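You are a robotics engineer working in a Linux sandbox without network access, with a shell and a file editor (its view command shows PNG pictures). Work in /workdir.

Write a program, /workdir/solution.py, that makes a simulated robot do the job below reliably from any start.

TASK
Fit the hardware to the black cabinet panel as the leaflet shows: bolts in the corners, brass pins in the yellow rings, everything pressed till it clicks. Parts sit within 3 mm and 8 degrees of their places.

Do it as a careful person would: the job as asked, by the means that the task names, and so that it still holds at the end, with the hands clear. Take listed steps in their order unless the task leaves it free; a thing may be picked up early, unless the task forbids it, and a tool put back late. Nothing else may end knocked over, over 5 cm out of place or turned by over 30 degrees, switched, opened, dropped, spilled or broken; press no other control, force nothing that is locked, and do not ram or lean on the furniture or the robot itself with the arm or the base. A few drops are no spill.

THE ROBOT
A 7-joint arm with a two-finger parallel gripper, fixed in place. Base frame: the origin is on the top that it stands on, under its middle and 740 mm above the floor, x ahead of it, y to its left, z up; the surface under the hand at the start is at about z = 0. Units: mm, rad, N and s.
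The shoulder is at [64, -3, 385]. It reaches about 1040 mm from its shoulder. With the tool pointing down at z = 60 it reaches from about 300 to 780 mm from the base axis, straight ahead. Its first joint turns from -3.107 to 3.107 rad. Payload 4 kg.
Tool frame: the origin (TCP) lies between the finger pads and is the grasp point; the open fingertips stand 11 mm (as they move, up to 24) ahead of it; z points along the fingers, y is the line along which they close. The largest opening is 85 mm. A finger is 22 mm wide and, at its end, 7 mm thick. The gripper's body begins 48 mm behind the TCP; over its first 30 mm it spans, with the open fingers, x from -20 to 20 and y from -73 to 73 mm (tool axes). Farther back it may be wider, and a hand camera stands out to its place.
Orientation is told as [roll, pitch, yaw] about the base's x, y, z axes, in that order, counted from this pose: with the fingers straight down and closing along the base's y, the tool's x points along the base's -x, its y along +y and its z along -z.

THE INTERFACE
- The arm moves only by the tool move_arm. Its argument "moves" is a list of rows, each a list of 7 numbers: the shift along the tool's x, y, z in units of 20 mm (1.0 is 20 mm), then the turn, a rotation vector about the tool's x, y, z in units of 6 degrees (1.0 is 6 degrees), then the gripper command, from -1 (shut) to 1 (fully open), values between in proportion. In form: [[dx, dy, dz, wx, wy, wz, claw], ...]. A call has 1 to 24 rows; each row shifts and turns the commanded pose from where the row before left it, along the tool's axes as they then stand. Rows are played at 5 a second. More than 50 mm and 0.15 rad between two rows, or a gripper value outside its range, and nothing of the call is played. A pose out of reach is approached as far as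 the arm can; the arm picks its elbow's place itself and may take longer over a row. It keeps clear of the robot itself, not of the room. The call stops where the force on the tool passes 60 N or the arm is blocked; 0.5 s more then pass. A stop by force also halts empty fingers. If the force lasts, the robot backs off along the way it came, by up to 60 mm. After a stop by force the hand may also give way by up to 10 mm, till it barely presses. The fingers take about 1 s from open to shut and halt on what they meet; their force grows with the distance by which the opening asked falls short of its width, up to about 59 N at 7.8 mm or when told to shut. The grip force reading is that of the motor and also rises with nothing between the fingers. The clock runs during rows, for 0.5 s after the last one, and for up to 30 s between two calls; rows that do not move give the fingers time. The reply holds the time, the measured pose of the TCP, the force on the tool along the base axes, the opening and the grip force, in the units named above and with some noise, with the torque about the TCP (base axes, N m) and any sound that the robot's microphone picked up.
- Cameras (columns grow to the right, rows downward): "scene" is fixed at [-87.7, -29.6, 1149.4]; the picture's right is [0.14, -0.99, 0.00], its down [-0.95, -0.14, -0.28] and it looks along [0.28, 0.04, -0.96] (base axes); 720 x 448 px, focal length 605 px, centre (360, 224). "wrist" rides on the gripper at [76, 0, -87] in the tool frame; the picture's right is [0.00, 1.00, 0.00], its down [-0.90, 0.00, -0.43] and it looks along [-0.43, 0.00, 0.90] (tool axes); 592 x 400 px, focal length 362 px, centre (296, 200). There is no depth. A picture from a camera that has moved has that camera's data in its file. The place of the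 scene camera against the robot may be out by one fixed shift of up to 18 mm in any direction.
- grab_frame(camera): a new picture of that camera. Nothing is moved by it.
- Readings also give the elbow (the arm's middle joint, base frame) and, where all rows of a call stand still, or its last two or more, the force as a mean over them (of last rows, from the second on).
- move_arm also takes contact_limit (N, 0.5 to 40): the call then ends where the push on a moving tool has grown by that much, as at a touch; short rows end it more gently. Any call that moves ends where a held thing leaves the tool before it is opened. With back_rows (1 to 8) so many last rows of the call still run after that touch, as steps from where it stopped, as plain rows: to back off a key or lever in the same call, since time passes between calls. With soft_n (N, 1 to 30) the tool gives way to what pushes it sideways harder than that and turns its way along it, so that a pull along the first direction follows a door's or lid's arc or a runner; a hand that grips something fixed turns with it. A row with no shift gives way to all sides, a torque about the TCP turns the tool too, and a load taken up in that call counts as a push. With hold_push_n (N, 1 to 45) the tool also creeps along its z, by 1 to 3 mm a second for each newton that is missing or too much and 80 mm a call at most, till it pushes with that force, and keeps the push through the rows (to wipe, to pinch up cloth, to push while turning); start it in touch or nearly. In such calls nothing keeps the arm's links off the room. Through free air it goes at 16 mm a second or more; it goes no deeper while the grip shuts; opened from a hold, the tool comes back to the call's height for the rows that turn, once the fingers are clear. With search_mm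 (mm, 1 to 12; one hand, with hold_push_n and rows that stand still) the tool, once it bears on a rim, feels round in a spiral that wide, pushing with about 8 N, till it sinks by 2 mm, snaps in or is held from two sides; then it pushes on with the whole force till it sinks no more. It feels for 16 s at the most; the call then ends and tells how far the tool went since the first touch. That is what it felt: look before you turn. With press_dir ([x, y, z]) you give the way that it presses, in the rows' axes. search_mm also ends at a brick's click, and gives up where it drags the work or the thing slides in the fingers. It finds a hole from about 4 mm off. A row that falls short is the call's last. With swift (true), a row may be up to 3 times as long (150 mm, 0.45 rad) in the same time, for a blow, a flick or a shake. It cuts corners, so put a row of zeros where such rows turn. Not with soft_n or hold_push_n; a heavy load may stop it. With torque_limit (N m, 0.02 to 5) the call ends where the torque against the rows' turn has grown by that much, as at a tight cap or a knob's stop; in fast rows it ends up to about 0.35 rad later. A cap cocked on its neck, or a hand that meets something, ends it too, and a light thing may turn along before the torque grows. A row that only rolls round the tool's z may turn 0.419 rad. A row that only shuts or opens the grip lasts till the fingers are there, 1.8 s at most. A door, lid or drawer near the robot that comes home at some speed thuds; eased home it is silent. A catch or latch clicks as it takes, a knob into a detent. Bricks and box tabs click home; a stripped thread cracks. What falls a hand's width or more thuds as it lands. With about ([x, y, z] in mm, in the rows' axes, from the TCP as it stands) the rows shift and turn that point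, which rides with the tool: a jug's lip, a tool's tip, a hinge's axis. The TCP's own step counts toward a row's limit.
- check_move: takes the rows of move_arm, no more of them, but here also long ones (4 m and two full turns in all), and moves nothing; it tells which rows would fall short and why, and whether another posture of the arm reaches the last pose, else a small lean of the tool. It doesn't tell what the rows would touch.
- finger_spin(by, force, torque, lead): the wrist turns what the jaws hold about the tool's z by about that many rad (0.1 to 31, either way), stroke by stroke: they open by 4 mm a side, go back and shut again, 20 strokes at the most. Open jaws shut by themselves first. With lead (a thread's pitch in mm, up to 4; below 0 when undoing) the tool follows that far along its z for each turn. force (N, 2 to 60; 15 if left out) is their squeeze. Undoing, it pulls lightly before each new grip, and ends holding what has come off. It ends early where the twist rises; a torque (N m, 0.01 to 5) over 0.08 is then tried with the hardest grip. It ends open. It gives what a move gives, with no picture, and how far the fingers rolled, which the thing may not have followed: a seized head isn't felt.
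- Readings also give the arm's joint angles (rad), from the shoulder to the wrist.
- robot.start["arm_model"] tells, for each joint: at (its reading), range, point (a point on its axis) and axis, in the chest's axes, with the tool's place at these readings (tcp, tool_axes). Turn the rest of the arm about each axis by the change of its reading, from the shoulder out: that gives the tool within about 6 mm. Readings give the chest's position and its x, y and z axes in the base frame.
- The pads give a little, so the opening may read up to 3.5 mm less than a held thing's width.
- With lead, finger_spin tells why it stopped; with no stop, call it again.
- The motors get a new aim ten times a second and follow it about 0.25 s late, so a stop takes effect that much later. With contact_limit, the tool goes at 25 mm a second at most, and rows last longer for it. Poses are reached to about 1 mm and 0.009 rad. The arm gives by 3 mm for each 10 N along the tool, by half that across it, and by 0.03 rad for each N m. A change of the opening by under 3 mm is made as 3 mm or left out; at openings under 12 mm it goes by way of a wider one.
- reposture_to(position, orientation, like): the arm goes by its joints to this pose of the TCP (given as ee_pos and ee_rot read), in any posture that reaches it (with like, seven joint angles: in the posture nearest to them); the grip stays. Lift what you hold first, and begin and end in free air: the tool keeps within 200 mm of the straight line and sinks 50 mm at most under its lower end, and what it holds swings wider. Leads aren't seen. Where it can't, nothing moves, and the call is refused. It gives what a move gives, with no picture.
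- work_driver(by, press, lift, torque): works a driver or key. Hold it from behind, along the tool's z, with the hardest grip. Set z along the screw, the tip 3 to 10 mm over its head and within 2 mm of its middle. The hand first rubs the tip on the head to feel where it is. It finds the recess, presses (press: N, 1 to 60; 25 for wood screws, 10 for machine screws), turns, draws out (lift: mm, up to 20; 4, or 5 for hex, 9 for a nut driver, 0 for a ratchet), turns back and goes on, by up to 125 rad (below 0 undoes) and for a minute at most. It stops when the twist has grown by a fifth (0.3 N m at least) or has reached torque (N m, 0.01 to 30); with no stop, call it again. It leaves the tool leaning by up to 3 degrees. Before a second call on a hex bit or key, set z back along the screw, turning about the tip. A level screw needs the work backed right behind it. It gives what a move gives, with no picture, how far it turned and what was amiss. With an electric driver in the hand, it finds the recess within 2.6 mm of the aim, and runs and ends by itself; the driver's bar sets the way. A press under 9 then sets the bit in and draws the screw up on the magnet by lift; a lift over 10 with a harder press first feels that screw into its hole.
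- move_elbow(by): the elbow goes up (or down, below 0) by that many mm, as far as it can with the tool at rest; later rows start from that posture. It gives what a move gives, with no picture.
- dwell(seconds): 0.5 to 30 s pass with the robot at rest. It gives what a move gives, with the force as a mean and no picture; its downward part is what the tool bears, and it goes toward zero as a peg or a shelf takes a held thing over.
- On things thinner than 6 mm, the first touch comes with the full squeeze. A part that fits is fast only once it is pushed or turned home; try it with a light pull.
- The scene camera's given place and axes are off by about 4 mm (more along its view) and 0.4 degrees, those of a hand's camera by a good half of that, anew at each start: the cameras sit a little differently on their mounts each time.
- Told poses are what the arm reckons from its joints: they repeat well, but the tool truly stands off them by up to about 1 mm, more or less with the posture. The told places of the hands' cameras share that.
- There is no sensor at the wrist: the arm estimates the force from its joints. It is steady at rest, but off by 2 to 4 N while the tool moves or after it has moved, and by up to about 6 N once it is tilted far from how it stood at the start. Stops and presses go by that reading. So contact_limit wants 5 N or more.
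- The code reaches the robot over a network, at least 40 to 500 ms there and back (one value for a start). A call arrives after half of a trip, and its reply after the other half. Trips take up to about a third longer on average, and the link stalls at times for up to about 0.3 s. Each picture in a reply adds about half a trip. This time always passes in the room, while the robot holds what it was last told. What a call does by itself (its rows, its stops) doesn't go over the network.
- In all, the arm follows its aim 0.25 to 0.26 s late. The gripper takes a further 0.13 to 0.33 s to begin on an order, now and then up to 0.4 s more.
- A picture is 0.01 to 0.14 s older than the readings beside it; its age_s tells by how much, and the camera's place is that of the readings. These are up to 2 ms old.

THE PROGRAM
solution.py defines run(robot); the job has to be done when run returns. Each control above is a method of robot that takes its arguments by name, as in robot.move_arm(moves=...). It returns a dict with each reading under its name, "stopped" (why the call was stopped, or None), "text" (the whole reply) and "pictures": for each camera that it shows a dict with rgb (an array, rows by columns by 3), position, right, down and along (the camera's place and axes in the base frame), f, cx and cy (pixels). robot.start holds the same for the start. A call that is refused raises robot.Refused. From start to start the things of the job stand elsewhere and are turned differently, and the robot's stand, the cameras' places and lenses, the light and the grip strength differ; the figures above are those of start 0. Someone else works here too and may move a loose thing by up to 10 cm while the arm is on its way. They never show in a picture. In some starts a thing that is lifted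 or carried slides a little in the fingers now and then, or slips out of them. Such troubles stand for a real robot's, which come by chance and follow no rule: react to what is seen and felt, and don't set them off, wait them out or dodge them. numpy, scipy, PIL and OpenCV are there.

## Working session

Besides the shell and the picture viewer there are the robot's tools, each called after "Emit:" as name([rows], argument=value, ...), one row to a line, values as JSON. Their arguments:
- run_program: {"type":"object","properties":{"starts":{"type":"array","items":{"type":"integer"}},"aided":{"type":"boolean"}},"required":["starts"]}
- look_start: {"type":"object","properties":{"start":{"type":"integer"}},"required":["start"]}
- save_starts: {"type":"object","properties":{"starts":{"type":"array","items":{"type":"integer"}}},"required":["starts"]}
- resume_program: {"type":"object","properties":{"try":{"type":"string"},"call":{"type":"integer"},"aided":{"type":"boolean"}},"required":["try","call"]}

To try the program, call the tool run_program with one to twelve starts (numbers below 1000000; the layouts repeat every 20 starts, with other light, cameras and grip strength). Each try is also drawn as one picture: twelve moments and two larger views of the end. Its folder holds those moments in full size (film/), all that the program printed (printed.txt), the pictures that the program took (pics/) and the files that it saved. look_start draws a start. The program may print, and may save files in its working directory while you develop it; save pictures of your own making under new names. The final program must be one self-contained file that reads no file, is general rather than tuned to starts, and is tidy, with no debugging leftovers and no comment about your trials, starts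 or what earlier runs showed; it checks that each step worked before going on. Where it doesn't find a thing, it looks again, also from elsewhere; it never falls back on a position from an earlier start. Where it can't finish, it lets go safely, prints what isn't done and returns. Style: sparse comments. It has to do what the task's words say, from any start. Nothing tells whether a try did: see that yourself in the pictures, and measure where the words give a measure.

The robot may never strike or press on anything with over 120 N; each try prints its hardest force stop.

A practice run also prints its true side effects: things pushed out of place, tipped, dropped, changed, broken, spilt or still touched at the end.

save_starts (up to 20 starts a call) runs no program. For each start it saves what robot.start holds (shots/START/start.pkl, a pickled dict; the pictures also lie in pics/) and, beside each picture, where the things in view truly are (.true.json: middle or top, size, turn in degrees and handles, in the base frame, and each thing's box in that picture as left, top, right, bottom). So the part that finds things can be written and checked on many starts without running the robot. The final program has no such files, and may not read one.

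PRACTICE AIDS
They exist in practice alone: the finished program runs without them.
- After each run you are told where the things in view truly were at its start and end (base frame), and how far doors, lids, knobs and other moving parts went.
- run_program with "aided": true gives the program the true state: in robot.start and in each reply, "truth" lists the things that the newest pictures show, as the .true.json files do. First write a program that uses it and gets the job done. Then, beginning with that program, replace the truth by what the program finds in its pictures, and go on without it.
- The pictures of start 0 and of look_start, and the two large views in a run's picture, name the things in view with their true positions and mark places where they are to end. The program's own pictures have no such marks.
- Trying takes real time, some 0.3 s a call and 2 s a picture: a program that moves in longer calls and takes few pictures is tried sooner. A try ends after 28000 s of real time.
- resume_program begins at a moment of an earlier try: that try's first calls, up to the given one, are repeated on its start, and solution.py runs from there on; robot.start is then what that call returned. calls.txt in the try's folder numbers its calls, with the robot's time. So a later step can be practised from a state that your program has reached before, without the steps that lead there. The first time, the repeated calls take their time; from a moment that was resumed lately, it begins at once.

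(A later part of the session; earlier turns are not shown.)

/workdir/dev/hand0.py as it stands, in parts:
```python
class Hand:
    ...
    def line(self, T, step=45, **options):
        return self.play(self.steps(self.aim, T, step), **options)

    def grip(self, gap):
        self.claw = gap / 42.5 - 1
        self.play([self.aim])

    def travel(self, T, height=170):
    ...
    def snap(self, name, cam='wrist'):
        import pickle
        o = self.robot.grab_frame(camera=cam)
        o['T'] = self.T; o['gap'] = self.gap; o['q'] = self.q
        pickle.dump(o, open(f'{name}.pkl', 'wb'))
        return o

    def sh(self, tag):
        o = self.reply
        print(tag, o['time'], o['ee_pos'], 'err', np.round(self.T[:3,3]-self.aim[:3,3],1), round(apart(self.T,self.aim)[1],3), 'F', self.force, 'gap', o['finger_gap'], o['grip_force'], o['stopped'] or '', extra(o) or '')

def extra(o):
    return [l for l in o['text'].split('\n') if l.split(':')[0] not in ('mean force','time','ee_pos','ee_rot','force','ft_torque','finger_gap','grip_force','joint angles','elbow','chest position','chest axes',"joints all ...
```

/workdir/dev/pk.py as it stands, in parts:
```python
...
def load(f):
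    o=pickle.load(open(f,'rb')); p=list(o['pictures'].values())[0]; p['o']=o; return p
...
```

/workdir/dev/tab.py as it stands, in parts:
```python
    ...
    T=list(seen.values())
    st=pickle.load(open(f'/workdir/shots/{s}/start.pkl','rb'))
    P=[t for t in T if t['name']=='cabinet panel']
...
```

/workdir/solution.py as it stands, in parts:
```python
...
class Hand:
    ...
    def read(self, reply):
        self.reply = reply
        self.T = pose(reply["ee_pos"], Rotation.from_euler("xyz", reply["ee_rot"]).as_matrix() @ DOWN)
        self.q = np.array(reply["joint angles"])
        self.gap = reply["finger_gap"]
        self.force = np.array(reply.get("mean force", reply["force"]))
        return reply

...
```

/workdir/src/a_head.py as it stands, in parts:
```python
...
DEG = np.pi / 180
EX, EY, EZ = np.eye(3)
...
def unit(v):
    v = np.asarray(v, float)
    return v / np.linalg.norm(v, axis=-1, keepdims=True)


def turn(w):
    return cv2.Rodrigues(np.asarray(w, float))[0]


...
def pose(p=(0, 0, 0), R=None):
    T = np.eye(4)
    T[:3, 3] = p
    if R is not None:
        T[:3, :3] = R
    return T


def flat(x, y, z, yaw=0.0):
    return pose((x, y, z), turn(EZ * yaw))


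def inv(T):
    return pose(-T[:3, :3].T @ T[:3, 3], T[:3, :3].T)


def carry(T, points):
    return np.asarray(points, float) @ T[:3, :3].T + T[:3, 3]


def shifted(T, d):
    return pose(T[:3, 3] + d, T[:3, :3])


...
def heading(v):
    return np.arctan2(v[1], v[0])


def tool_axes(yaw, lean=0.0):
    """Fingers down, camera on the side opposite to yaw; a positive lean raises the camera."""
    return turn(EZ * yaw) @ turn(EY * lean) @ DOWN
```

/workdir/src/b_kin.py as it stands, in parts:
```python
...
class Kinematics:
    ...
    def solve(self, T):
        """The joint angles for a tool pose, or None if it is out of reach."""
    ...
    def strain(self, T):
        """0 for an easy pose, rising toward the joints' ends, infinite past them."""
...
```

Emit:
resume_program(try="runs/011_start0", call=65, aided=true)

```text
start 0: the program ran to its end; ended at 135 s after 53 calls; force stops 0; side effects: none; picture: runs/013_start0/film.png
truly, at the start (base frame, mm): wooden dowel middle [307.0, 508.0, 19.0], turned 25.0 degrees; wooden dowel middle [356.0, 405.0, 19.0], turned -33.0 degrees; wooden dowel middle [185.0, 375.0, 30.0], turned -90.0 degrees; wooden dowel middle [338.0, 363.0, 19.0], turned -30.0 degrees; connecting bolt middle [245.0, 465.0, 39.0], turned -90.0 degrees; connecting bolt middle [245.0, 420.0, 39.0], turned -90.0 degrees; connecting bolt middle [245.0, 375.0, 39.0], turned -90.0 degrees; connecting bolt middle [245.0, 330.0, 39.0], turned -90.0 degrees; brass shelf pin middle [348.0, 473.0, 20.0], turned -19.0 degrees; brass shelf pin middle [397.0, 406.0, 20.0], turned 53.0 degrees; back panel clip middle [310.0, 385.0, 31.0], turned -90.0 degrees; back panel clip middle [345.0, 314.0, 22.0], turned -105.0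 degrees; cross plate middle [185.0, -210.0, 27.0], turned -90.0 degrees; cross plate middle [169.0, -269.0, 25.0], turned -174.0 degrees; door hinge middle [272.0, -240.0, 26.0], turned 32.0 degrees; door hinge middle [290.0, -407.0, 11.0], turned 63.0 degrees
truly, at the end (base frame, mm): wooden dowel middle [307.0, 508.0, 19.0], turned 25.0 degrees; wooden dowel middle [350.0, 259.0, 36.0], turned -48.0 degrees; wooden dowel middle [338.0, 364.0, 19.0], turned -30.0 degrees; connecting bolt middle [245.0, 465.0, 39.0], turned -90.0 degrees; connecting bolt middle [245.0, 420.0, 39.0], turned -90.0 degrees; connecting bolt middle [245.0, 375.0, 39.0], turned -90.0 degrees; connecting bolt middle [245.0, 330.0, 39.0], turned -90.0 degrees; brass shelf pin middle [348.0, 473.0, 20.0], turned -19.0 degrees; brass shelf pin middle [397.0, 407.0, 20.0], turned 53.0 degrees; back panel clip middle [310.0, 385.0, 31.0], turned -90.0 degrees; back panel clip middle [345.0, 314.0, 22.0], turned -105.0 degrees; cross plate middle [185.0, -210.0, 27.0], turned -90.0 degrees; cross plate middle [169.0, -269.0, 25.0], turned -174.0 degrees; door hinge middle [272.0, -240.0, 26.0], turned 32.0 degrees; door hinge middle [290.0, -407.0, 11.0], turned 63.0 degrees; hinge cover middle [423.0, -210.0, 32.0], turned -90.0 degrees
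at 92.4 [350.2, 259.3, 65.1] err [0.2 0.3 0.1] 0.006 F [-0.7 -0.3  0.5] gap 20.3 0.0  
([350.0, 259.0, 41.0], -56.0, 1, [26.0, 56.0])
65.2:6 65.2:8 65.2:13 65.2:15 65.2:20 64.9:22 64.7:24 64.6:28 63.9:30 63.1:33 62.3:33 57.6:26['heard: snap'] 57.6:30 57.6:33 57.3:37 57.3:40 57.3:42 57.3:50 57.3:48 57.3:53
([351.0, 259.0, 36.0], -49.0, 2, [21.0, 51.0])
([350.0, 259.0, 36.0], -49.0, 2, [21.0, 51.0])
78.9:0 77.5:0 75.4:-0 75.2:2 75.1:6 74.9:10 74.7:13 74.6:15 74.5:20 74.5:22 74.4:27 74.3:29 74.2:34 74.1:36 74.1:39 74.1:44 74.0:46 74.0:51 73.9:53
([351.0, 260.0, 36.0], -48.0, 4, [21.0, 51.0])
([350.0, 259.0, 36.0], -48.0, 2, [21.0, 51.0])
```

```bash
cd /workdir; cat src/a_head.py src/b_kin.py dev/hand0.py > solution.py; cat >> solution.py <<'E'
def run(robot):
    h=Hand(robot); h.claw=-1
    def tr(name,n='x'): print([ (t['centre'],t['yaw'],t['tilt'],t['foot_top_z']) for t in h.snap(n)['truth'] if name in t['name']][1])
    def push(n=16,lim=30):
        out=[]; xy=h.T[:3,3].copy()
        for i in range(n):
            e=(xy-h.T[:3,3])*0.5; e[2]=-1.5
            h.line(shifted(h.aim,e)); out.append(f"{h.T[2,3]:.1f}:{h.force[2]:.0f}"+str(extra(h.reply) or ''))
            if h.force[2]>lim or extra(h.reply): break
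        print(' '.join(out)); h.sh('')
    h.grip(20)
    for yaw in (np.pi,-np.pi/2,np.pi):
        R=tool_axes(yaw)
        h.travel(pose((290,259,95),R),height=100)
        h.line(pose((290,259,65),R),step=10); h.sh('at'); h.grip(0); tr('dowel'); h.grip(20); tr('dowel'); h.line(pose((290,259,95),R))
    h.grip(0); h.line(pose((290,259,82),R),step=5); push(24,lim=52); tr('dowel'); h.line(pose((290,259,95),R)); tr('dowel')
E
```

```text
(no output)
```

Emit:
resume_program(try="runs/007_start0", call=148, aided=true)

```text
start 0: the program ran to its end; ended at 240 s after 42 calls; force stops 1, the hardest at 60 N; side effects: none; picture: runs/014_start0/film.png
truly, at the start (base frame, mm): wooden dowel middle [307.0, 508.0, 19.0], turned 25.0 degrees; wooden dowel middle [356.0, 405.0, 19.0], turned -33.0 degrees; wooden dowel middle [185.0, 375.0, 30.0], turned -90.0 degrees; wooden dowel middle [338.0, 363.0, 19.0], turned -30.0 degrees; connecting bolt middle [245.0, 465.0, 39.0], turned -90.0 degrees; connecting bolt middle [245.0, 420.0, 39.0], turned -90.0 degrees; connecting bolt middle [245.0, 375.0, 39.0], turned -90.0 degrees; connecting bolt middle [245.0, 330.0, 39.0], turned -90.0 degrees; brass shelf pin middle [348.0, 473.0, 20.0], turned -19.0 degrees; brass shelf pin middle [397.0, 406.0, 20.0], turned 53.0 degrees; back panel clip middle [310.0, 385.0, 31.0], turned -90.0 degrees; back panel clip middle [345.0, 314.0, 22.0], turned -105.0 degrees; cross plate middle [185.0, -210.0, 27.0], turned -90.0 degrees; cross plate middle [169.0, -269.0, 25.0], turned -174.0 degrees; door hinge middle [272.0, -240.0, 26.0], turned 32.0 degrees; door hinge middle [290.0, -407.0, 11.0], turned 63.0 degrees
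truly, at the end (base frame, mm): wooden dowel middle [307.0, 508.0, 19.0], turned 25.0 degrees; wooden dowel middle [290.0, 259.0, 35.0], turned -32.0 degrees; wooden dowel middle [185.0, 375.0, 30.0], turned -90.0 degrees; wooden dowel middle [338.0, 363.0, 19.0], turned -30.0 degrees; connecting bolt middle [245.0, 465.0, 39.0], turned -90.0 degrees; connecting bolt middle [245.0, 420.0, 39.0], turned -90.0 degrees; connecting bolt middle [245.0, 375.0, 39.0], turned -90.0 degrees; connecting bolt middle [245.0, 330.0, 39.0], turned -90.0 degrees; brass shelf pin middle [348.0, 473.0, 20.0], turned -19.0 degrees; back panel clip middle [310.0, 385.0, 31.0], turned -90.0 degrees; back panel clip middle [345.0, 314.0, 22.0], turned -105.0 degrees; cross plate middle [185.0, -210.0, 27.0], turned -90.0 degrees; cross plate middle [169.0, -269.0, 25.0], turned -174.0 degrees; door hinge middle [272.0, -240.0, 26.0], turned 32.0 degrees; door hinge middle [290.0, -407.0, 11.0], turned 63.0 degrees; hinge cover middle [423.0, -210.0, 32.0], turned -90.0 degrees
at 199.8 [290.5, 259.7, 65.4] err [0.5 0.7 0.4] 0.005 F [ 0.1 -0.4  0. ] gap 20.0 0.0  
([291.0, 259.0, 41.0], -32.0, 178, [26.0, 57.0])
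([291.0, 259.0, 41.0], -32.0, 178, [26.0, 57.0])
at 209.0 [290.3, 259.4, 65.8] err [0.3 0.4 0.8] 0.011 F [ 1.   0.1 -0.4] gap 20.3 0.0  
([290.0, 259.0, 42.0], -31.0, 180, [27.0, 57.0])
([290.0, 259.0, 42.0], -31.0, 180, [27.0, 57.0])
at 218.3 [289.8, 259.8, 65.2] err [-0.2  0.8  0.2] 0.011 F [ 0.3 -0.3  0.2] gap 20.3 0.0  
([290.0, 259.0, 42.0], -31.0, 179, [27.0, 57.0])
([290.0, 259.0, 42.0], -31.0, 179, [27.0, 57.0])
STOP ['heard: snap', 'stops so far: 1, the hardest at 60 N', 'stopped in row 1: the force on the tool passed its limit at 60 N (the readings are from after the stop); the commanded pose is now the measured one']
81.3:-1 80.2:1 80.1:4 80.2:9 80.2:11 80.0:14 79.9:18 79.8:20 79.6:22 79.1:27 78.6:29 78.3:32 78.2:35 78.0:37 74.1:2['heard: snap', 'stops so far: 1, the hardest at 60 N', 'stopped in row 1: the force on the tool passed its limit at 60 N (the readings are from after the stop); the commanded pose is now the measured one']
 238.4 [289.5, 259.0, 74.1] err [0. 0. 0.] 0.0 F [ 1.3 -0.1  1.7] gap 0.0 48.1 stopped in row 1: the force on the tool passed its limit at 60 N (the readings are from after the stop); the commanded pose is now the measured one ['heard: snap', 'stops so far: 1, the hardest at 60 N', 'stopped in row 1: the force on the tool passed its limit at 60 N (the readings are from after the stop); the commanded pose is now the measured one']
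([290.0, 259.0, 35.0], -32.0, 179, [20.0, 50.0])
([290.0, 259.0, 35.0], -32.0, 179, [20.0, 50.0])
```

```bash
cd /workdir
cat > dev/tab2.py <<'E'
import json,numpy as np
exec(open('/workdir/src/a_head.py').read())
PAN={}
rows=[]
for s in range(20):
    seen={}
    for c in ['scene','wrist']:
        for t in json.load(open(f'/workdir/shots/{s}/pics/000_{c}.true.json'))['things']:
            t=dict(t); t.pop('box',None); seen[json.dumps(t)]=t
    T=list(seen.values()); P=None
    for t in T:
        if t['name']=='cabinet panel': P=flat(*t['centre'][:2],0,t['yaw']*DEG)
    if P is None:
      for t in T:
        if t['name']=='hanger cover': P=flat(*t['centre'][:2],0,t['yaw']*DEG)@flat(280,-75,0)
    if P is None:
      for t in T:
        if t['name']=='back panel clip' and t['tilt']==0: P=flat(*t['centre'][:2],0,t['yaw']*DEG)@flat(315,20,0)
    if P is None: print(s,'?'); continue
    PAN[s]=[round(P[0,3]),round(P[1,3]),round(heading(P[:3,0])/DEG)]
    for t in T:
        p=carry(inv(P),t['centre']); rows.append((t['name'],s,int(round(p[0])),int(round(p[1])),int(p[2]),t['tilt']))
print(PAN)
for n in sorted({r[0] for r in rows}):
    R=[r[2:] for r in rows if r[0]==n]
    from collections import Counter
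    C=Counter(R); A=np.array(R)
    print(n,len(R),'X',A[:,0].min(),A[:,0].max(),'Y',A[:,1].min(),A[:,1].max(),'z,tilt',dict(Counter((r[2],r[3]) for r in R)),'rep',[(k[:2],v) for k,v in C.items() if v>1])
E
python3 dev/tab2.py
```

```text
{0: [330, 70, -90], 1: [318, -148, -135], 2: [330, 20, -90], 3: [330, -130, -90], 4: [330, 70, -90], 5: [330, 70, -90], 6: [277, -189, -135], 7: [330, 120, -90], 8: [330, -130, -90], 9: [330, 170, -90], 10: [330, -130, -90], 11: [330, -130, -90], 12: [330, -187, -90], 13: [330, 70, -90], 14: [330, 170, -90], 15: [330, 170, -90], 16: [330, -187, -90], 17: [330, -130, -90], 18: [330, 170, -90], 19: [330, 20, -90]}
back panel clip 36 X -372 -225 Y -20 60 z,tilt {(31, 0): 21, (22, 90): 15} rep [((-315, -20), 16), ((-372, -20), 2)]
brass shelf pin 29 X -518 -237 Y -211 163 z,tilt {(20, 94): 20, (20, 96): 1, (5, 94): 7, (20, 98): 1} rep []
cabinet panel 9 X 0 0 Y 0 0 z,tilt {(24, 0): 9} rep [((0, 0), 9)]
connecting bolt 43 X -452 -260 Y -85 -84 z,tilt {(39, 0): 43} rep [((-395, -85), 8), ((-350, -85), 8), ((-305, -85), 8), ((-260, -85), 7), ((-452, -85), 3), ((-407, -85), 2), ((-362, -85), 2), ((-317, -85), 2)]
cross plate 32 X 222 471 Y -237 -25 z,tilt {(27, 0): 7, (25, 31): 1, (10, 0): 11, (17, 47): 1, (25, 0): 3, (10, 31): 4, (21, 90): 1, (17, 48): 1, (17, 46): 1, (25, 32): 1, (17, 51): 1} rep [((280, -145), 5)]
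door hinge 36 X 222 477 Y -170 -7 z,tilt {(26, 5): 9, (11, 5): 3, (21, 17): 3, (28, 0): 18, (20, 8): 1, (20, 4): 1, (19, 7): 1} rep [((280, -29), 10), ((380, -29), 4), ((223, -29), 2)]
hanger cover 9 X -312 -279 Y 28 76 z,tilt {(25, 0): 9} rep [((-280, 75), 7)]
hardware kit board 7 X 0 0 Y -25 -24 z,tilt {(15, 0): 7} rep [((0, -25), 6)]
hardware leaflet 10 X -84 98 Y 260 283 z,tilt {(133, 0): 10} rep []
hinge cover 29 X 223 380 Y 93 93 z,tilt {(32, 0): 29} rep [((280, 93), 14), ((380, 93), 13), ((223, 93), 2)]
wall hanger 11 X -434 -310 Y -93 189 z,tilt {(29, 0): 8, (32, 30): 1, (18, 90): 2} rep []
wooden dowel 59 X -494 -33 Y -203 186 z,tilt {(19, 90): 50, (30, 0): 5, (4, 90): 4} rep [((-305, -145), 2), ((-260, -145), 2)]
```

```bash
cd /workdir; cat > src/c_solid.py <<'E'

# ---------------------------------------------------------------- clearance

def block(x0, x1, y0, y1, z0, z1):
    """A box as its frame; the last row holds its half sizes."""
    B = pose(((x0 + x1) / 2, (y0 + y1) / 2, (z0 + z1) / 2))
    B[3, :3] = abs(x1 - x0) / 2, abs(y1 - y0) / 2, abs(z1 - z0) / 2
    return B


def placed(T, boxes):
    boxes = np.array(boxes, float).reshape(-1, 4, 4)
    boxes[:, :3] = T[:3, :3] @ boxes[:, :3]
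    boxes[:, :3, 3] += T[:3, 3]
    return boxes


def clearance(A, B, cap=30.0):
    """The least gap between two sets of boxes, by separating axes; below 0 they overlap."""
    d = B[None, :, :3, 3] - A[:, None, :3, 3]
    outside = np.abs(np.einsum("abi,bij->abj", d, B[:, :3, :3])) - B[None, :, 3, :3]
    rough = np.linalg.norm(np.maximum(outside, 0), axis=2) - np.linalg.norm(A[:, 3, :3], axis=1)[:, None]
    i, j = np.nonzero(rough < cap)
    if not len(i):
        return cap
    a, b = A[i, :3, :3].transpose(0, 2, 1), B[j, :3, :3].transpose(0, 2, 1)
    axes = np.concatenate([a, b, np.cross(a[:, :, None], b[:, None]).reshape(-1, 9, 3)], axis=1)
    length = np.linalg.norm(axes, axis=2)
    gaps = (np.abs(axes @ d[i, j, :, None]) - np.abs(axes @ A[i, :3, :3]) @ A[i, 3, :3, None]
            - np.abs(axes @ B[j, :3, :3]) @ B[j, 3, :3, None])[..., 0]
    gaps = np.where(length > 0.05, gaps / np.maximum(length, 0.05), -np.inf)
    return min(cap, float(gaps.max(axis=1).min()))


CAMERA = pose((75.6, 0, -87.45), turn(EY * -25.47 * DEG) @ turn(EZ * 90 * DEG))


def tip_reach(gap):
    return float(np.interp(gap, [0, 8, 18, 28, 42, 60, 85], [24.0, 24.3, 24.3, 23.6, 22.0, 18.7, 11.0]))


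def finger_boxes(gap):
    tip, y = tip_reach(gap), gap / 2
    return np.array([block(-w, w, s * y, s * (y + t), tip - back, tip - front) for s in (1, -1)
                     for w, t, front, back in ((11, 7.5, 0, 19), (12, 14, 19, 38))])


def body_boxes(gap):
    tip, y = tip_reach(gap), gap / 2
    return np.array([block(-19, 19, s * max(y - 10, 0), s * (y + 30), -48, tip - 38) for s in (1, -1)] + [
        block(-20, 20, -73, 73, -78, -48), block(-38, 38, -50, 50, -145, -78), block(-47, 47, -47, 47, -355, -145),
        block(20, 70, -15, 15, -140, -95), block(40, 90, -46, 46, -200, -140),
        placed(CAMERA, block(-22, 22, -22, 22, -26, 2))[0]])


ROBOT_STAND = np.array([block(-90, 127, -134, 224, 68, 102), block(-90, 90, -90, 90, 0, 70),
                        block(-122, 122, -45, 45, 0, 70), block(-45, 45, -122, 122, 0, 70),
                        block(5, 115, -55, 55, 100, 440), block(-85, 5, 125, 215, 100, 1200)])

E
cat > dev/survey0.py <<'E'
PAN={0: [330, 70, -90], 1: [318, -148, -135], 2: [330, 20, -90], 3: [330, -130, -90], 4: [330, 70, -90], 5: [330, 70, -90], 6: [277, -189, -135], 7: [330, 120, -90], 8: [330, -130, -90], 9: [330, 170, -90], 10: [330, -130, -90], 11: [330, -130, -90], 12: [330, -130, -90], 13: [330, 70, -90], 14: [330, 170, -90], 15: [330, 170, -90], 16: [330, -130, -90], 17: [330, -130, -90], 18: [330, 170, -90], 19: [330, 20, -90]}
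EE=EEXX
def view_pose(h,obst,target,dist,toward,spread=(0,12,24,36),yaws=None):
    best=(np.inf,None); hand=np.concatenate([finger_boxes(85),body_boxes(85)])
    c=[]
    for off in spread:
        for az in (np.arange(8)*45*DEG if off else [0]):
            d=turn(np.array([np.cos(az),np.sin(az),0])*off*DEG)@toward
            for yaw in (yaws if yaws is not None else np.arange(24)*15*DEG):
                z=-d; x=np.array([-np.sin(yaw),np.cos(yaw),0]); x=unit(x-z*(x@z))
                C=pose(target+d*dist,np.array([x,np.cross(z,x),z]).T); T=C@inv(CAMERA)
                s=h.kin.strain(T)
                if np.isfinite(s): c.append((off/10+s+0.3*np.abs(h.kin.solve(T)-h.q).max()+0.5*abs(np.sin(yaw-h.pyaw)),len(c),T))
    for cost,_,T in sorted(c):
        if clearance(placed(T,hand),obst)>20: return T
def run(robot):
    h=Hand(robot)
    s=int(np.argmin(np.linalg.norm(np.array(EE)-robot.start['ee_pos'],axis=1)))
    P=flat(*PAN[s][:2],0,PAN[s][2]*DEG); h.pyaw=PAN[s][2]*DEG+np.pi/2
    leaf=placed(P@pose((0,160,0),turn(EX*-27*DEG)),block(-320,320,0,100,0,300))
    obst=np.concatenate([ROBOT_STAND,leaf,[block(-2000,2000,-2000,2000,-50,70)]])
    h.line(shifted(h.aim,EZ*(380-h.aim[2,3])))
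    T=view_pose(h,obst,np.array([330,0,33.]),520,EZ); h.travel(T,380); h.snap('over')
    for k,(X,Y) in enumerate([(500,80),(340,80),(170,80),(0,80),(-170,80),(-340,80),(-500,80),(-500,-130),(-340,-130),(-170,-130),(0,-130),(170,-130),(340,-130),(500,-130)]):
        T=view_pose(h,obst,carry(P,(X,Y,15)),330,EZ)
        if T is None: print('none',X,Y); continue
        h.travel(T,200); h.snap(f's{k:02d}')
    for k,(yaw,tilt) in enumerate([(90,0),(180,0),(270,0),(90,25),(270,25)]):
        d=-(tool_axes(yaw*DEG+h.pyaw,(25.4-tilt*2)*DEG)@CAMERA[:3,2])
        T=view_pose(h,obst,carry(P,(0,0,33)),220,d,yaws=[yaw*DEG+h.pyaw+e for e in (0,.3,-.3)])
        if T is None: print('none',yaw,tilt); continue
        h.travel(T,170); h.snap(f'c{k}')
    print('layout',s,np.round(h.q,1))
E
python3 - <<'E'
import pickle
EE=[pickle.load(open(f'/workdir/shots/{s}/start.pkl','rb'))['ee_pos'] for s in range(20)]
t=open('/workdir/dev/survey0.py').read().replace('EEXX',str(EE)); open('/workdir/dev/survey0.py','w').write(t)
E
cat src/a_head.py src/b_kin.py src/c_solid.py dev/hand0.py dev/survey0.py > solution.py; python3 -c "
exec(open('solution.py').read()); print(CAMERA.round(3))"
```

```text
[[  0.     -0.903  -0.43   75.6  ]
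 [  1.      0.      0.      0.   ]
 [  0.     -0.43    0.903 -87.45 ]
 [  0.      0.      0.      1.   ]]
```

Emit:
run_program(starts=[1,2], aided=true)

```text
start 1: the program ran to its end; ended at 88 s after 45 calls; force stops 0; side effects: none; picture: runs/015_start1/film.png
truly, at the start (base frame, mm): wooden dowel middle [641.0, 137.0, 19.0], turned 5.0 degrees; wooden dowel middle [505.0, 266.0, 19.0], turned -49.0 degrees; connecting bolt middle [537.0, 191.0, 39.0], turned -135.0 degrees; brass shelf pin middle [578.0, 202.0, 20.0], turned 125.0 degrees; brass shelf pin middle [633.0, -64.0, 5.0], turned -94.0 degrees; back panel clip middle [505.0, 15.0, 22.0], turned 120.0 degrees; back panel clip middle [486.0, 48.0, 31.0], turned -135.0 degrees; door hinge middle [-132.0, -358.0, 11.0], turned 25.0 degrees; hinge cover middle [186.0, -412.0, 32.0], turned -135.0 degrees; hinge cover middle [115.0, -483.0, 32.0], turned -135.0 degrees; wall hanger middle [655.0, 35.0, 29.0], turned 126.0 degrees; hanger cover middle [569.0, -4.0, 25.0], turned -135.0 degrees; hardware leaflet middle [475.0, -380.0, 133.0], turned -134.0 degrees; cabinet panel middle [318.0, -148.0, 24.0], turned -135.0 degrees; hardware kit board middle [301.0, -131.0, 15.0], turned -135.0 degrees
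truly, at the end (base frame, mm): wooden dowel middle [641.0, 137.0, 19.0], turned 5.0 degrees; wooden dowel middle [505.0, 266.0, 19.0], turned -49.0 degrees; connecting bolt middle [537.0, 191.0, 39.0], turned -135.0 degrees; brass shelf pin middle [578.0, 202.0, 20.0], turned 125.0 degrees; brass shelf pin middle [633.0, -64.0, 5.0], turned -94.0 degrees; back panel clip middle [505.0, 15.0, 22.0], turned 120.0 degrees; back panel clip middle [486.0, 48.0, 31.0], turned -135.0 degrees; cross plate middle [18.0, -244.0, 27.0], turned -135.0 degrees; cross plate middle [-72.0, -264.0, 17.0], turned 169.0 degrees; door hinge middle [-132.0, -358.0, 11.0], turned 25.0 degrees; door hinge middle [-15.0, -453.0, 19.0], turned -69.0 degrees; hinge cover middle [186.0, -412.0, 32.0], turned -135.0 degrees; hinge cover middle [115.0, -483.0, 32.0], turned -135.0 degrees; wall hanger middle [655.0, 35.0, 29.0], turned 126.0 degrees; hanger cover middle [569.0, -4.0, 25.0], turned -135.0 degrees; cabinet panel middle [318.0, -148.0, 24.0], turned -135.0 degrees
layout 1 [-0.4  0.8 -0.5  1.9  0.8  1.   0.3]

start 2: the program ran to its end; ended at 95 s after 45 calls; force stops 0; side effects: none; picture: runs/015_start2/film.png
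truly, at the start (base frame, mm): wooden dowel middle [181.0, 125.0, 19.0], turned -41.0 degrees; connecting bolt middle [245.0, 370.0, 39.0], turned -90.0 degrees; connecting bolt middle [245.0, 325.0, 39.0], turned -90.0 degrees; connecting bolt middle [245.0, 280.0, 39.0], turned -90.0 degrees; back panel clip middle [310.0, 335.0, 31.0], turned -90.0 degrees; back panel clip middle [360.0, 252.0, 22.0], turned -23.0 degrees; cross plate middle [143.0, -442.0, 10.0], turned -51.0 degrees; cross plate middle [133.0, -355.0, 17.0], turned -161.0 degrees; door hinge middle [323.0, -298.0, 26.0], turned -64.0 degrees; door hinge middle [289.0, -427.0, 21.0], turned -153.0 degrees; hinge cover middle [423.0, -260.0, 32.0], turned -90.0 degrees; hinge cover middle [423.0, -360.0, 32.0], turned -90.0 degrees; wall hanger middle [460.0, 435.0, 29.0], turned 11.0 degrees; hanger cover middle [405.0, 300.0, 25.0], turned -90.0 degrees; hardware leaflet middle [606.0, 104.0, 133.0], turned -88.0 degrees; cabinet panel middle [330.0, 20.0, 24.0], turned -90.0 degrees
truly, at the end (base frame, mm): wooden dowel middle [181.0, 125.0, 19.0], turned -41.0 degrees; connecting bolt middle [245.0, 370.0, 39.0], turned -90.0 degrees; connecting bolt middle [245.0, 325.0, 39.0], turned -90.0 degrees; connecting bolt middle [245.0, 280.0, 39.0], turned -90.0 degrees; back panel clip middle [310.0, 335.0, 31.0], turned -90.0 degrees; cross plate middle [143.0, -442.0, 10.0], turned -51.0 degrees; cross plate middle [133.0, -355.0, 17.0], turned -161.0 degrees; door hinge middle [323.0, -298.0, 26.0], turned -64.0 degrees; door hinge middle [289.0, -427.0, 21.0], turned -153.0 degrees; hinge cover middle [423.0, -260.0, 32.0], turned -90.0 degrees; hinge cover middle [423.0, -360.0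, 32.0], turned -90.0 degrees; hanger cover middle [405.0, 300.0, 25.0], turned -90.0 degrees; cabinet panel middle [330.0, 20.0, 24.0], turned -90.0 degrees; hardware kit board middle [305.0, 20.0, 15.0], turned -90.0 degrees; hardware leaflet middle [606.0, 104.0, 133.0], turned -88.0 degrees
layout 2 [ 0.3  0.8 -0.5  2.1  0.8  0.9  0.3]
```

```bash
cd /workdir; python3 dev/pk.py runs/015_start1 5 0.62 0 over 's??' 'c?'
```

```text
(no output)
```

View /tmp/a.png

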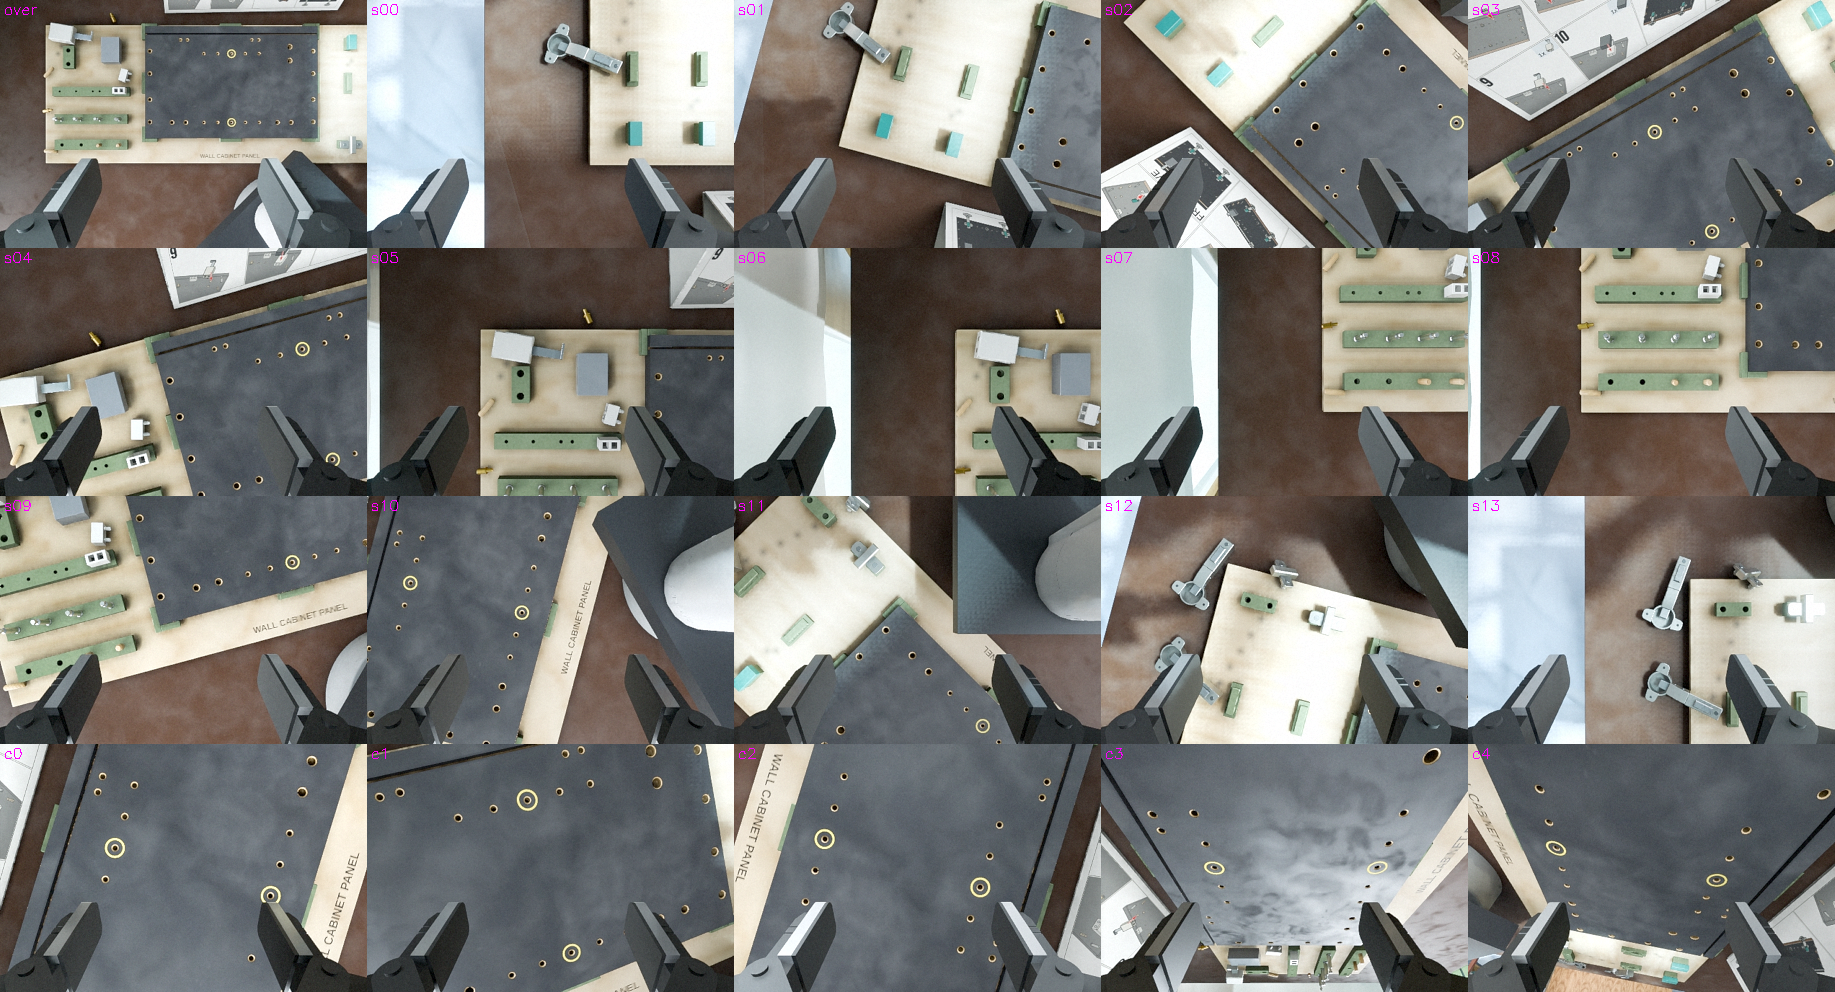

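```bash
cd /workdir && ls && wc -l src/*.py dev/*.py && cat src/a_head.py src/b_kin.py src/c_solid.py
```

```text
dev
pics
runs
shots
solution.py
src
start0
   83 src/a_head.py
   57 src/b_kin.py
   59 src/c_solid.py
   35 dev/base0.py
   76 dev/hand0.py
   20 dev/m1.py
   15 dev/m2.py
   24 dev/pk.py
   10 dev/sheet.py
   33 dev/survey0.py
    8 dev/t_kin.py
   14 dev/tab.py
   28 dev/tab2.py
  462 total
"""Fits the cabinet hardware to the panel in the leaflet's order."""
import itertools

import cv2
import numpy as np
from scipy import ndimage
from scipy.optimize import least_squares
from scipy.spatial.transform import Rotation

DEG = np.pi / 180
EX, EY, EZ = np.eye(3)
DOWN = np.diag([-1.0, 1.0, -1.0])


class Trouble(Exception):
    """A step did not work out."""


# ---------------------------------------------------------------- geometry

def unit(v):
    v = np.asarray(v, float)
    return v / np.linalg.norm(v, axis=-1, keepdims=True)


def turn(w):
    return cv2.Rodrigues(np.asarray(w, float))[0]


def turn_of(R):
    return Rotation.from_matrix(R).as_rotvec()


def wrap(a):
    return (a + np.pi) % (2 * np.pi) - np.pi


def pose(p=(0, 0, 0), R=None):
    T = np.eye(4)
    T[:3, 3] = p
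    if R is not None:
        T[:3, :3] = R
    return T


def flat(x, y, z, yaw=0.0):
    return pose((x, y, z), turn(EZ * yaw))


def inv(T):
    return pose(-T[:3, :3].T @ T[:3, 3], T[:3, :3].T)


def carry(T, points):
    return np.asarray(points, float) @ T[:3, :3].T + T[:3, 3]


def shifted(T, d):
    return pose(T[:3, 3] + d, T[:3, :3])


def nudged(T, step):
    """T shifted by step[:3] and turned about its own origin by step[3:]."""
    return pose(T[:3, 3] + step[:3], turn(step[3:]) @ T[:3, :3])


def apart(A, B):
    return np.linalg.norm(A[:3, 3] - B[:3, 3]), np.linalg.norm(turn_of(A[:3, :3].T @ B[:3, :3]))


def between(A, B, t):
    w = turn_of(A[:3, :3].T @ B[:3, :3])
    return pose(A[:3, 3] * (1 - t) + B[:3, 3] * t, A[:3, :3] @ turn(w * t))


def heading(v):
    return np.arctan2(v[1], v[0])


def tool_axes(yaw, lean=0.0):
    """Fingers down, camera on the side opposite to yaw; a positive lean raises the camera."""
    return turn(EZ * yaw) @ turn(EY * lean) @ DOWN


# ---------------------------------------------------------------- the arm

class Kinematics:
    """Joint angles of the arm with its elbow up, good to a few degrees."""

    def __init__(self, start):
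        model = start["arm_model"]
        chest = np.array(start["chest position"], float)
        self.at = np.array(model["at"])
        self.points = np.array(model["point"]) + chest
        self.axes = unit(model["axis"])
        axes = Rotation.from_matrix(np.array(model["tool_axes"]).T).as_matrix()
        self.tool = pose(np.array(model["tcp"]) + chest, axes)
        self.zero, points, self.zero_axes = self.chain(np.zeros(7))
        self.shoulder = np.array([points[0][0], points[0][1], points[1][2]])
        self.upper = points[3][2] - points[1][2]
        self.fore = points[5][2] - points[3][2]
        self.hand = self.zero[2, 3] - points[5][2]
        self.signs = np.sign(self.zero_axes[np.arange(7), [2, 1, 2, 1, 2, 1, 2]])

    def chain(self, q):
        T, points, axes = np.eye(4), [], []
        for point, axis, angle in zip(self.points, self.axes, q - self.at):
            points.append(carry(T, point))
            axes.append(T[:3, :3] @ axis)
            R = turn(axis * angle)
            T = T @ pose(point - R @ point, R)
        return T @ self.tool, np.array(points), np.array(axes)

    def forward(self, q):
        return self.chain(q)[0]

    def solve(self, T):
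        """The joint angles for a tool pose, or None if it is out of reach."""
        w = T[:3, 3] - self.hand * T[:3, 2] - self.shoulder
        c = (w @ w - self.upper ** 2 - self.fore ** 2) / (2 * self.upper * self.fore)
        if not np.cos(2.5) < c < np.cos(0.25) or np.hypot(w[0], w[1]) < 120:
            return None
        elbow = np.arccos(c)
        lift = np.arctan2(np.hypot(w[0], w[1]), w[2]) - np.arctan2(
            self.fore * np.sin(elbow), self.upper + self.fore * c)
        W = (turn(EZ * heading(w)) @ turn(EY * (lift + elbow))).T @ T[:3, :3] @ self.zero[:3, :3].T
        wrist = np.arctan2(W[1, 2], W[0, 2]), np.arccos(np.clip(W[2, 2], -1, 1)), np.arctan2(W[2, 1], -W[2, 0])
        return np.array([heading(w), lift, 0, elbow, *wrist]) * self.signs

    def strain(self, T):
        """0 for an easy pose, rising toward the joints' ends, infinite past them."""
        q = self.solve(T)
        if q is None:
            return np.inf
        q = np.abs(q)
        room = np.array([2.9 - q[0], 2.5 - q[3], q[3] - 0.25, 2.7 - q[4], 1.97 - q[5], q[5] - 0.25, 2.9 - q[6]])
        if room.min() < 0:
            return np.inf
        return float(np.sum(np.clip(1 - room / [0.3, 0.12, 0.4, 0.5, 0.25, 0.3, 0.4], 0, 1) ** 2))


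# ---------------------------------------------------------------- clearance

def block(x0, x1, y0, y1, z0, z1):
    """A box as its frame; the last row holds its half sizes."""
    B = pose(((x0 + x1) / 2, (y0 + y1) / 2, (z0 + z1) / 2))
    B[3, :3] = abs(x1 - x0) / 2, abs(y1 - y0) / 2, abs(z1 - z0) / 2
    return B


def placed(T, boxes):
    boxes = np.array(boxes, float).reshape(-1, 4, 4)
    boxes[:, :3] = T[:3, :3] @ boxes[:, :3]
    boxes[:, :3, 3] += T[:3, 3]
    return boxes


def clearance(A, B, cap=30.0):
    """The least gap between two sets of boxes, by separating axes; below 0 they overlap."""
    d = B[None, :, :3, 3] - A[:, None, :3, 3]
    outside = np.abs(np.einsum("abi,bij->abj", d, B[:, :3, :3])) - B[None, :, 3, :3]
    rough = np.linalg.norm(np.maximum(outside, 0), axis=2) - np.linalg.norm(A[:, 3, :3], axis=1)[:, None]
    i, j = np.nonzero(rough < cap)
    if not len(i):
        return cap
    a, b = A[i, :3, :3].transpose(0, 2, 1), B[j, :3, :3].transpose(0, 2, 1)
    axes = np.concatenate([a, b, np.cross(a[:, :, None], b[:, None]).reshape(-1, 9, 3)], axis=1)
    length = np.linalg.norm(axes, axis=2)
    gaps = (np.abs(axes @ d[i, j, :, None]) - np.abs(axes @ A[i, :3, :3]) @ A[i, 3, :3, None]
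            - np.abs(axes @ B[j, :3, :3]) @ B[j, 3, :3, None])[..., 0]
    gaps = np.where(length > 0.05, gaps / np.maximum(length, 0.05), -np.inf)
    return min(cap, float(gaps.max(axis=1).min()))


CAMERA = pose((75.6, 0, -87.45), turn(EY * -25.47 * DEG) @ turn(EZ * 90 * DEG))


def tip_reach(gap):
    return float(np.interp(gap, [0, 8, 18, 28, 42, 60, 85], [24.0, 24.3, 24.3, 23.6, 22.0, 18.7, 11.0]))


def finger_boxes(gap):
    tip, y = tip_reach(gap), gap / 2
    return np.array([block(-w, w, s * y, s * (y + t), tip - back, tip - front) for s in (1, -1)
                     for w, t, front, back in ((11, 7.5, 0, 19), (12, 14, 19, 38))])


def body_boxes(gap):
    tip, y = tip_reach(gap), gap / 2
    return np.array([block(-19, 19, s * max(y - 10, 0), s * (y + 30), -48, tip - 38) for s in (1, -1)] + [
        block(-20, 20, -73, 73, -78, -48), block(-38, 38, -50, 50, -145, -78), block(-47, 47, -47, 47, -355, -145),
        block(20, 70, -15, 15, -140, -95), block(40, 90, -46, 46, -200, -140),
        placed(CAMERA, block(-22, 22, -22, 22, -26, 2))[0]])


ROBOT_STAND = np.array([block(-90, 127, -134, 224, 68, 102), block(-90, 90, -90, 90, 0, 70),
                        block(-122, 122, -45, 45, 0, 70), block(-45, 45, -122, 122, 0, 70),
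                        block(5, 115, -55, 55, 100, 440), block(-85, 5, 125, 215, 100, 1200)])
```

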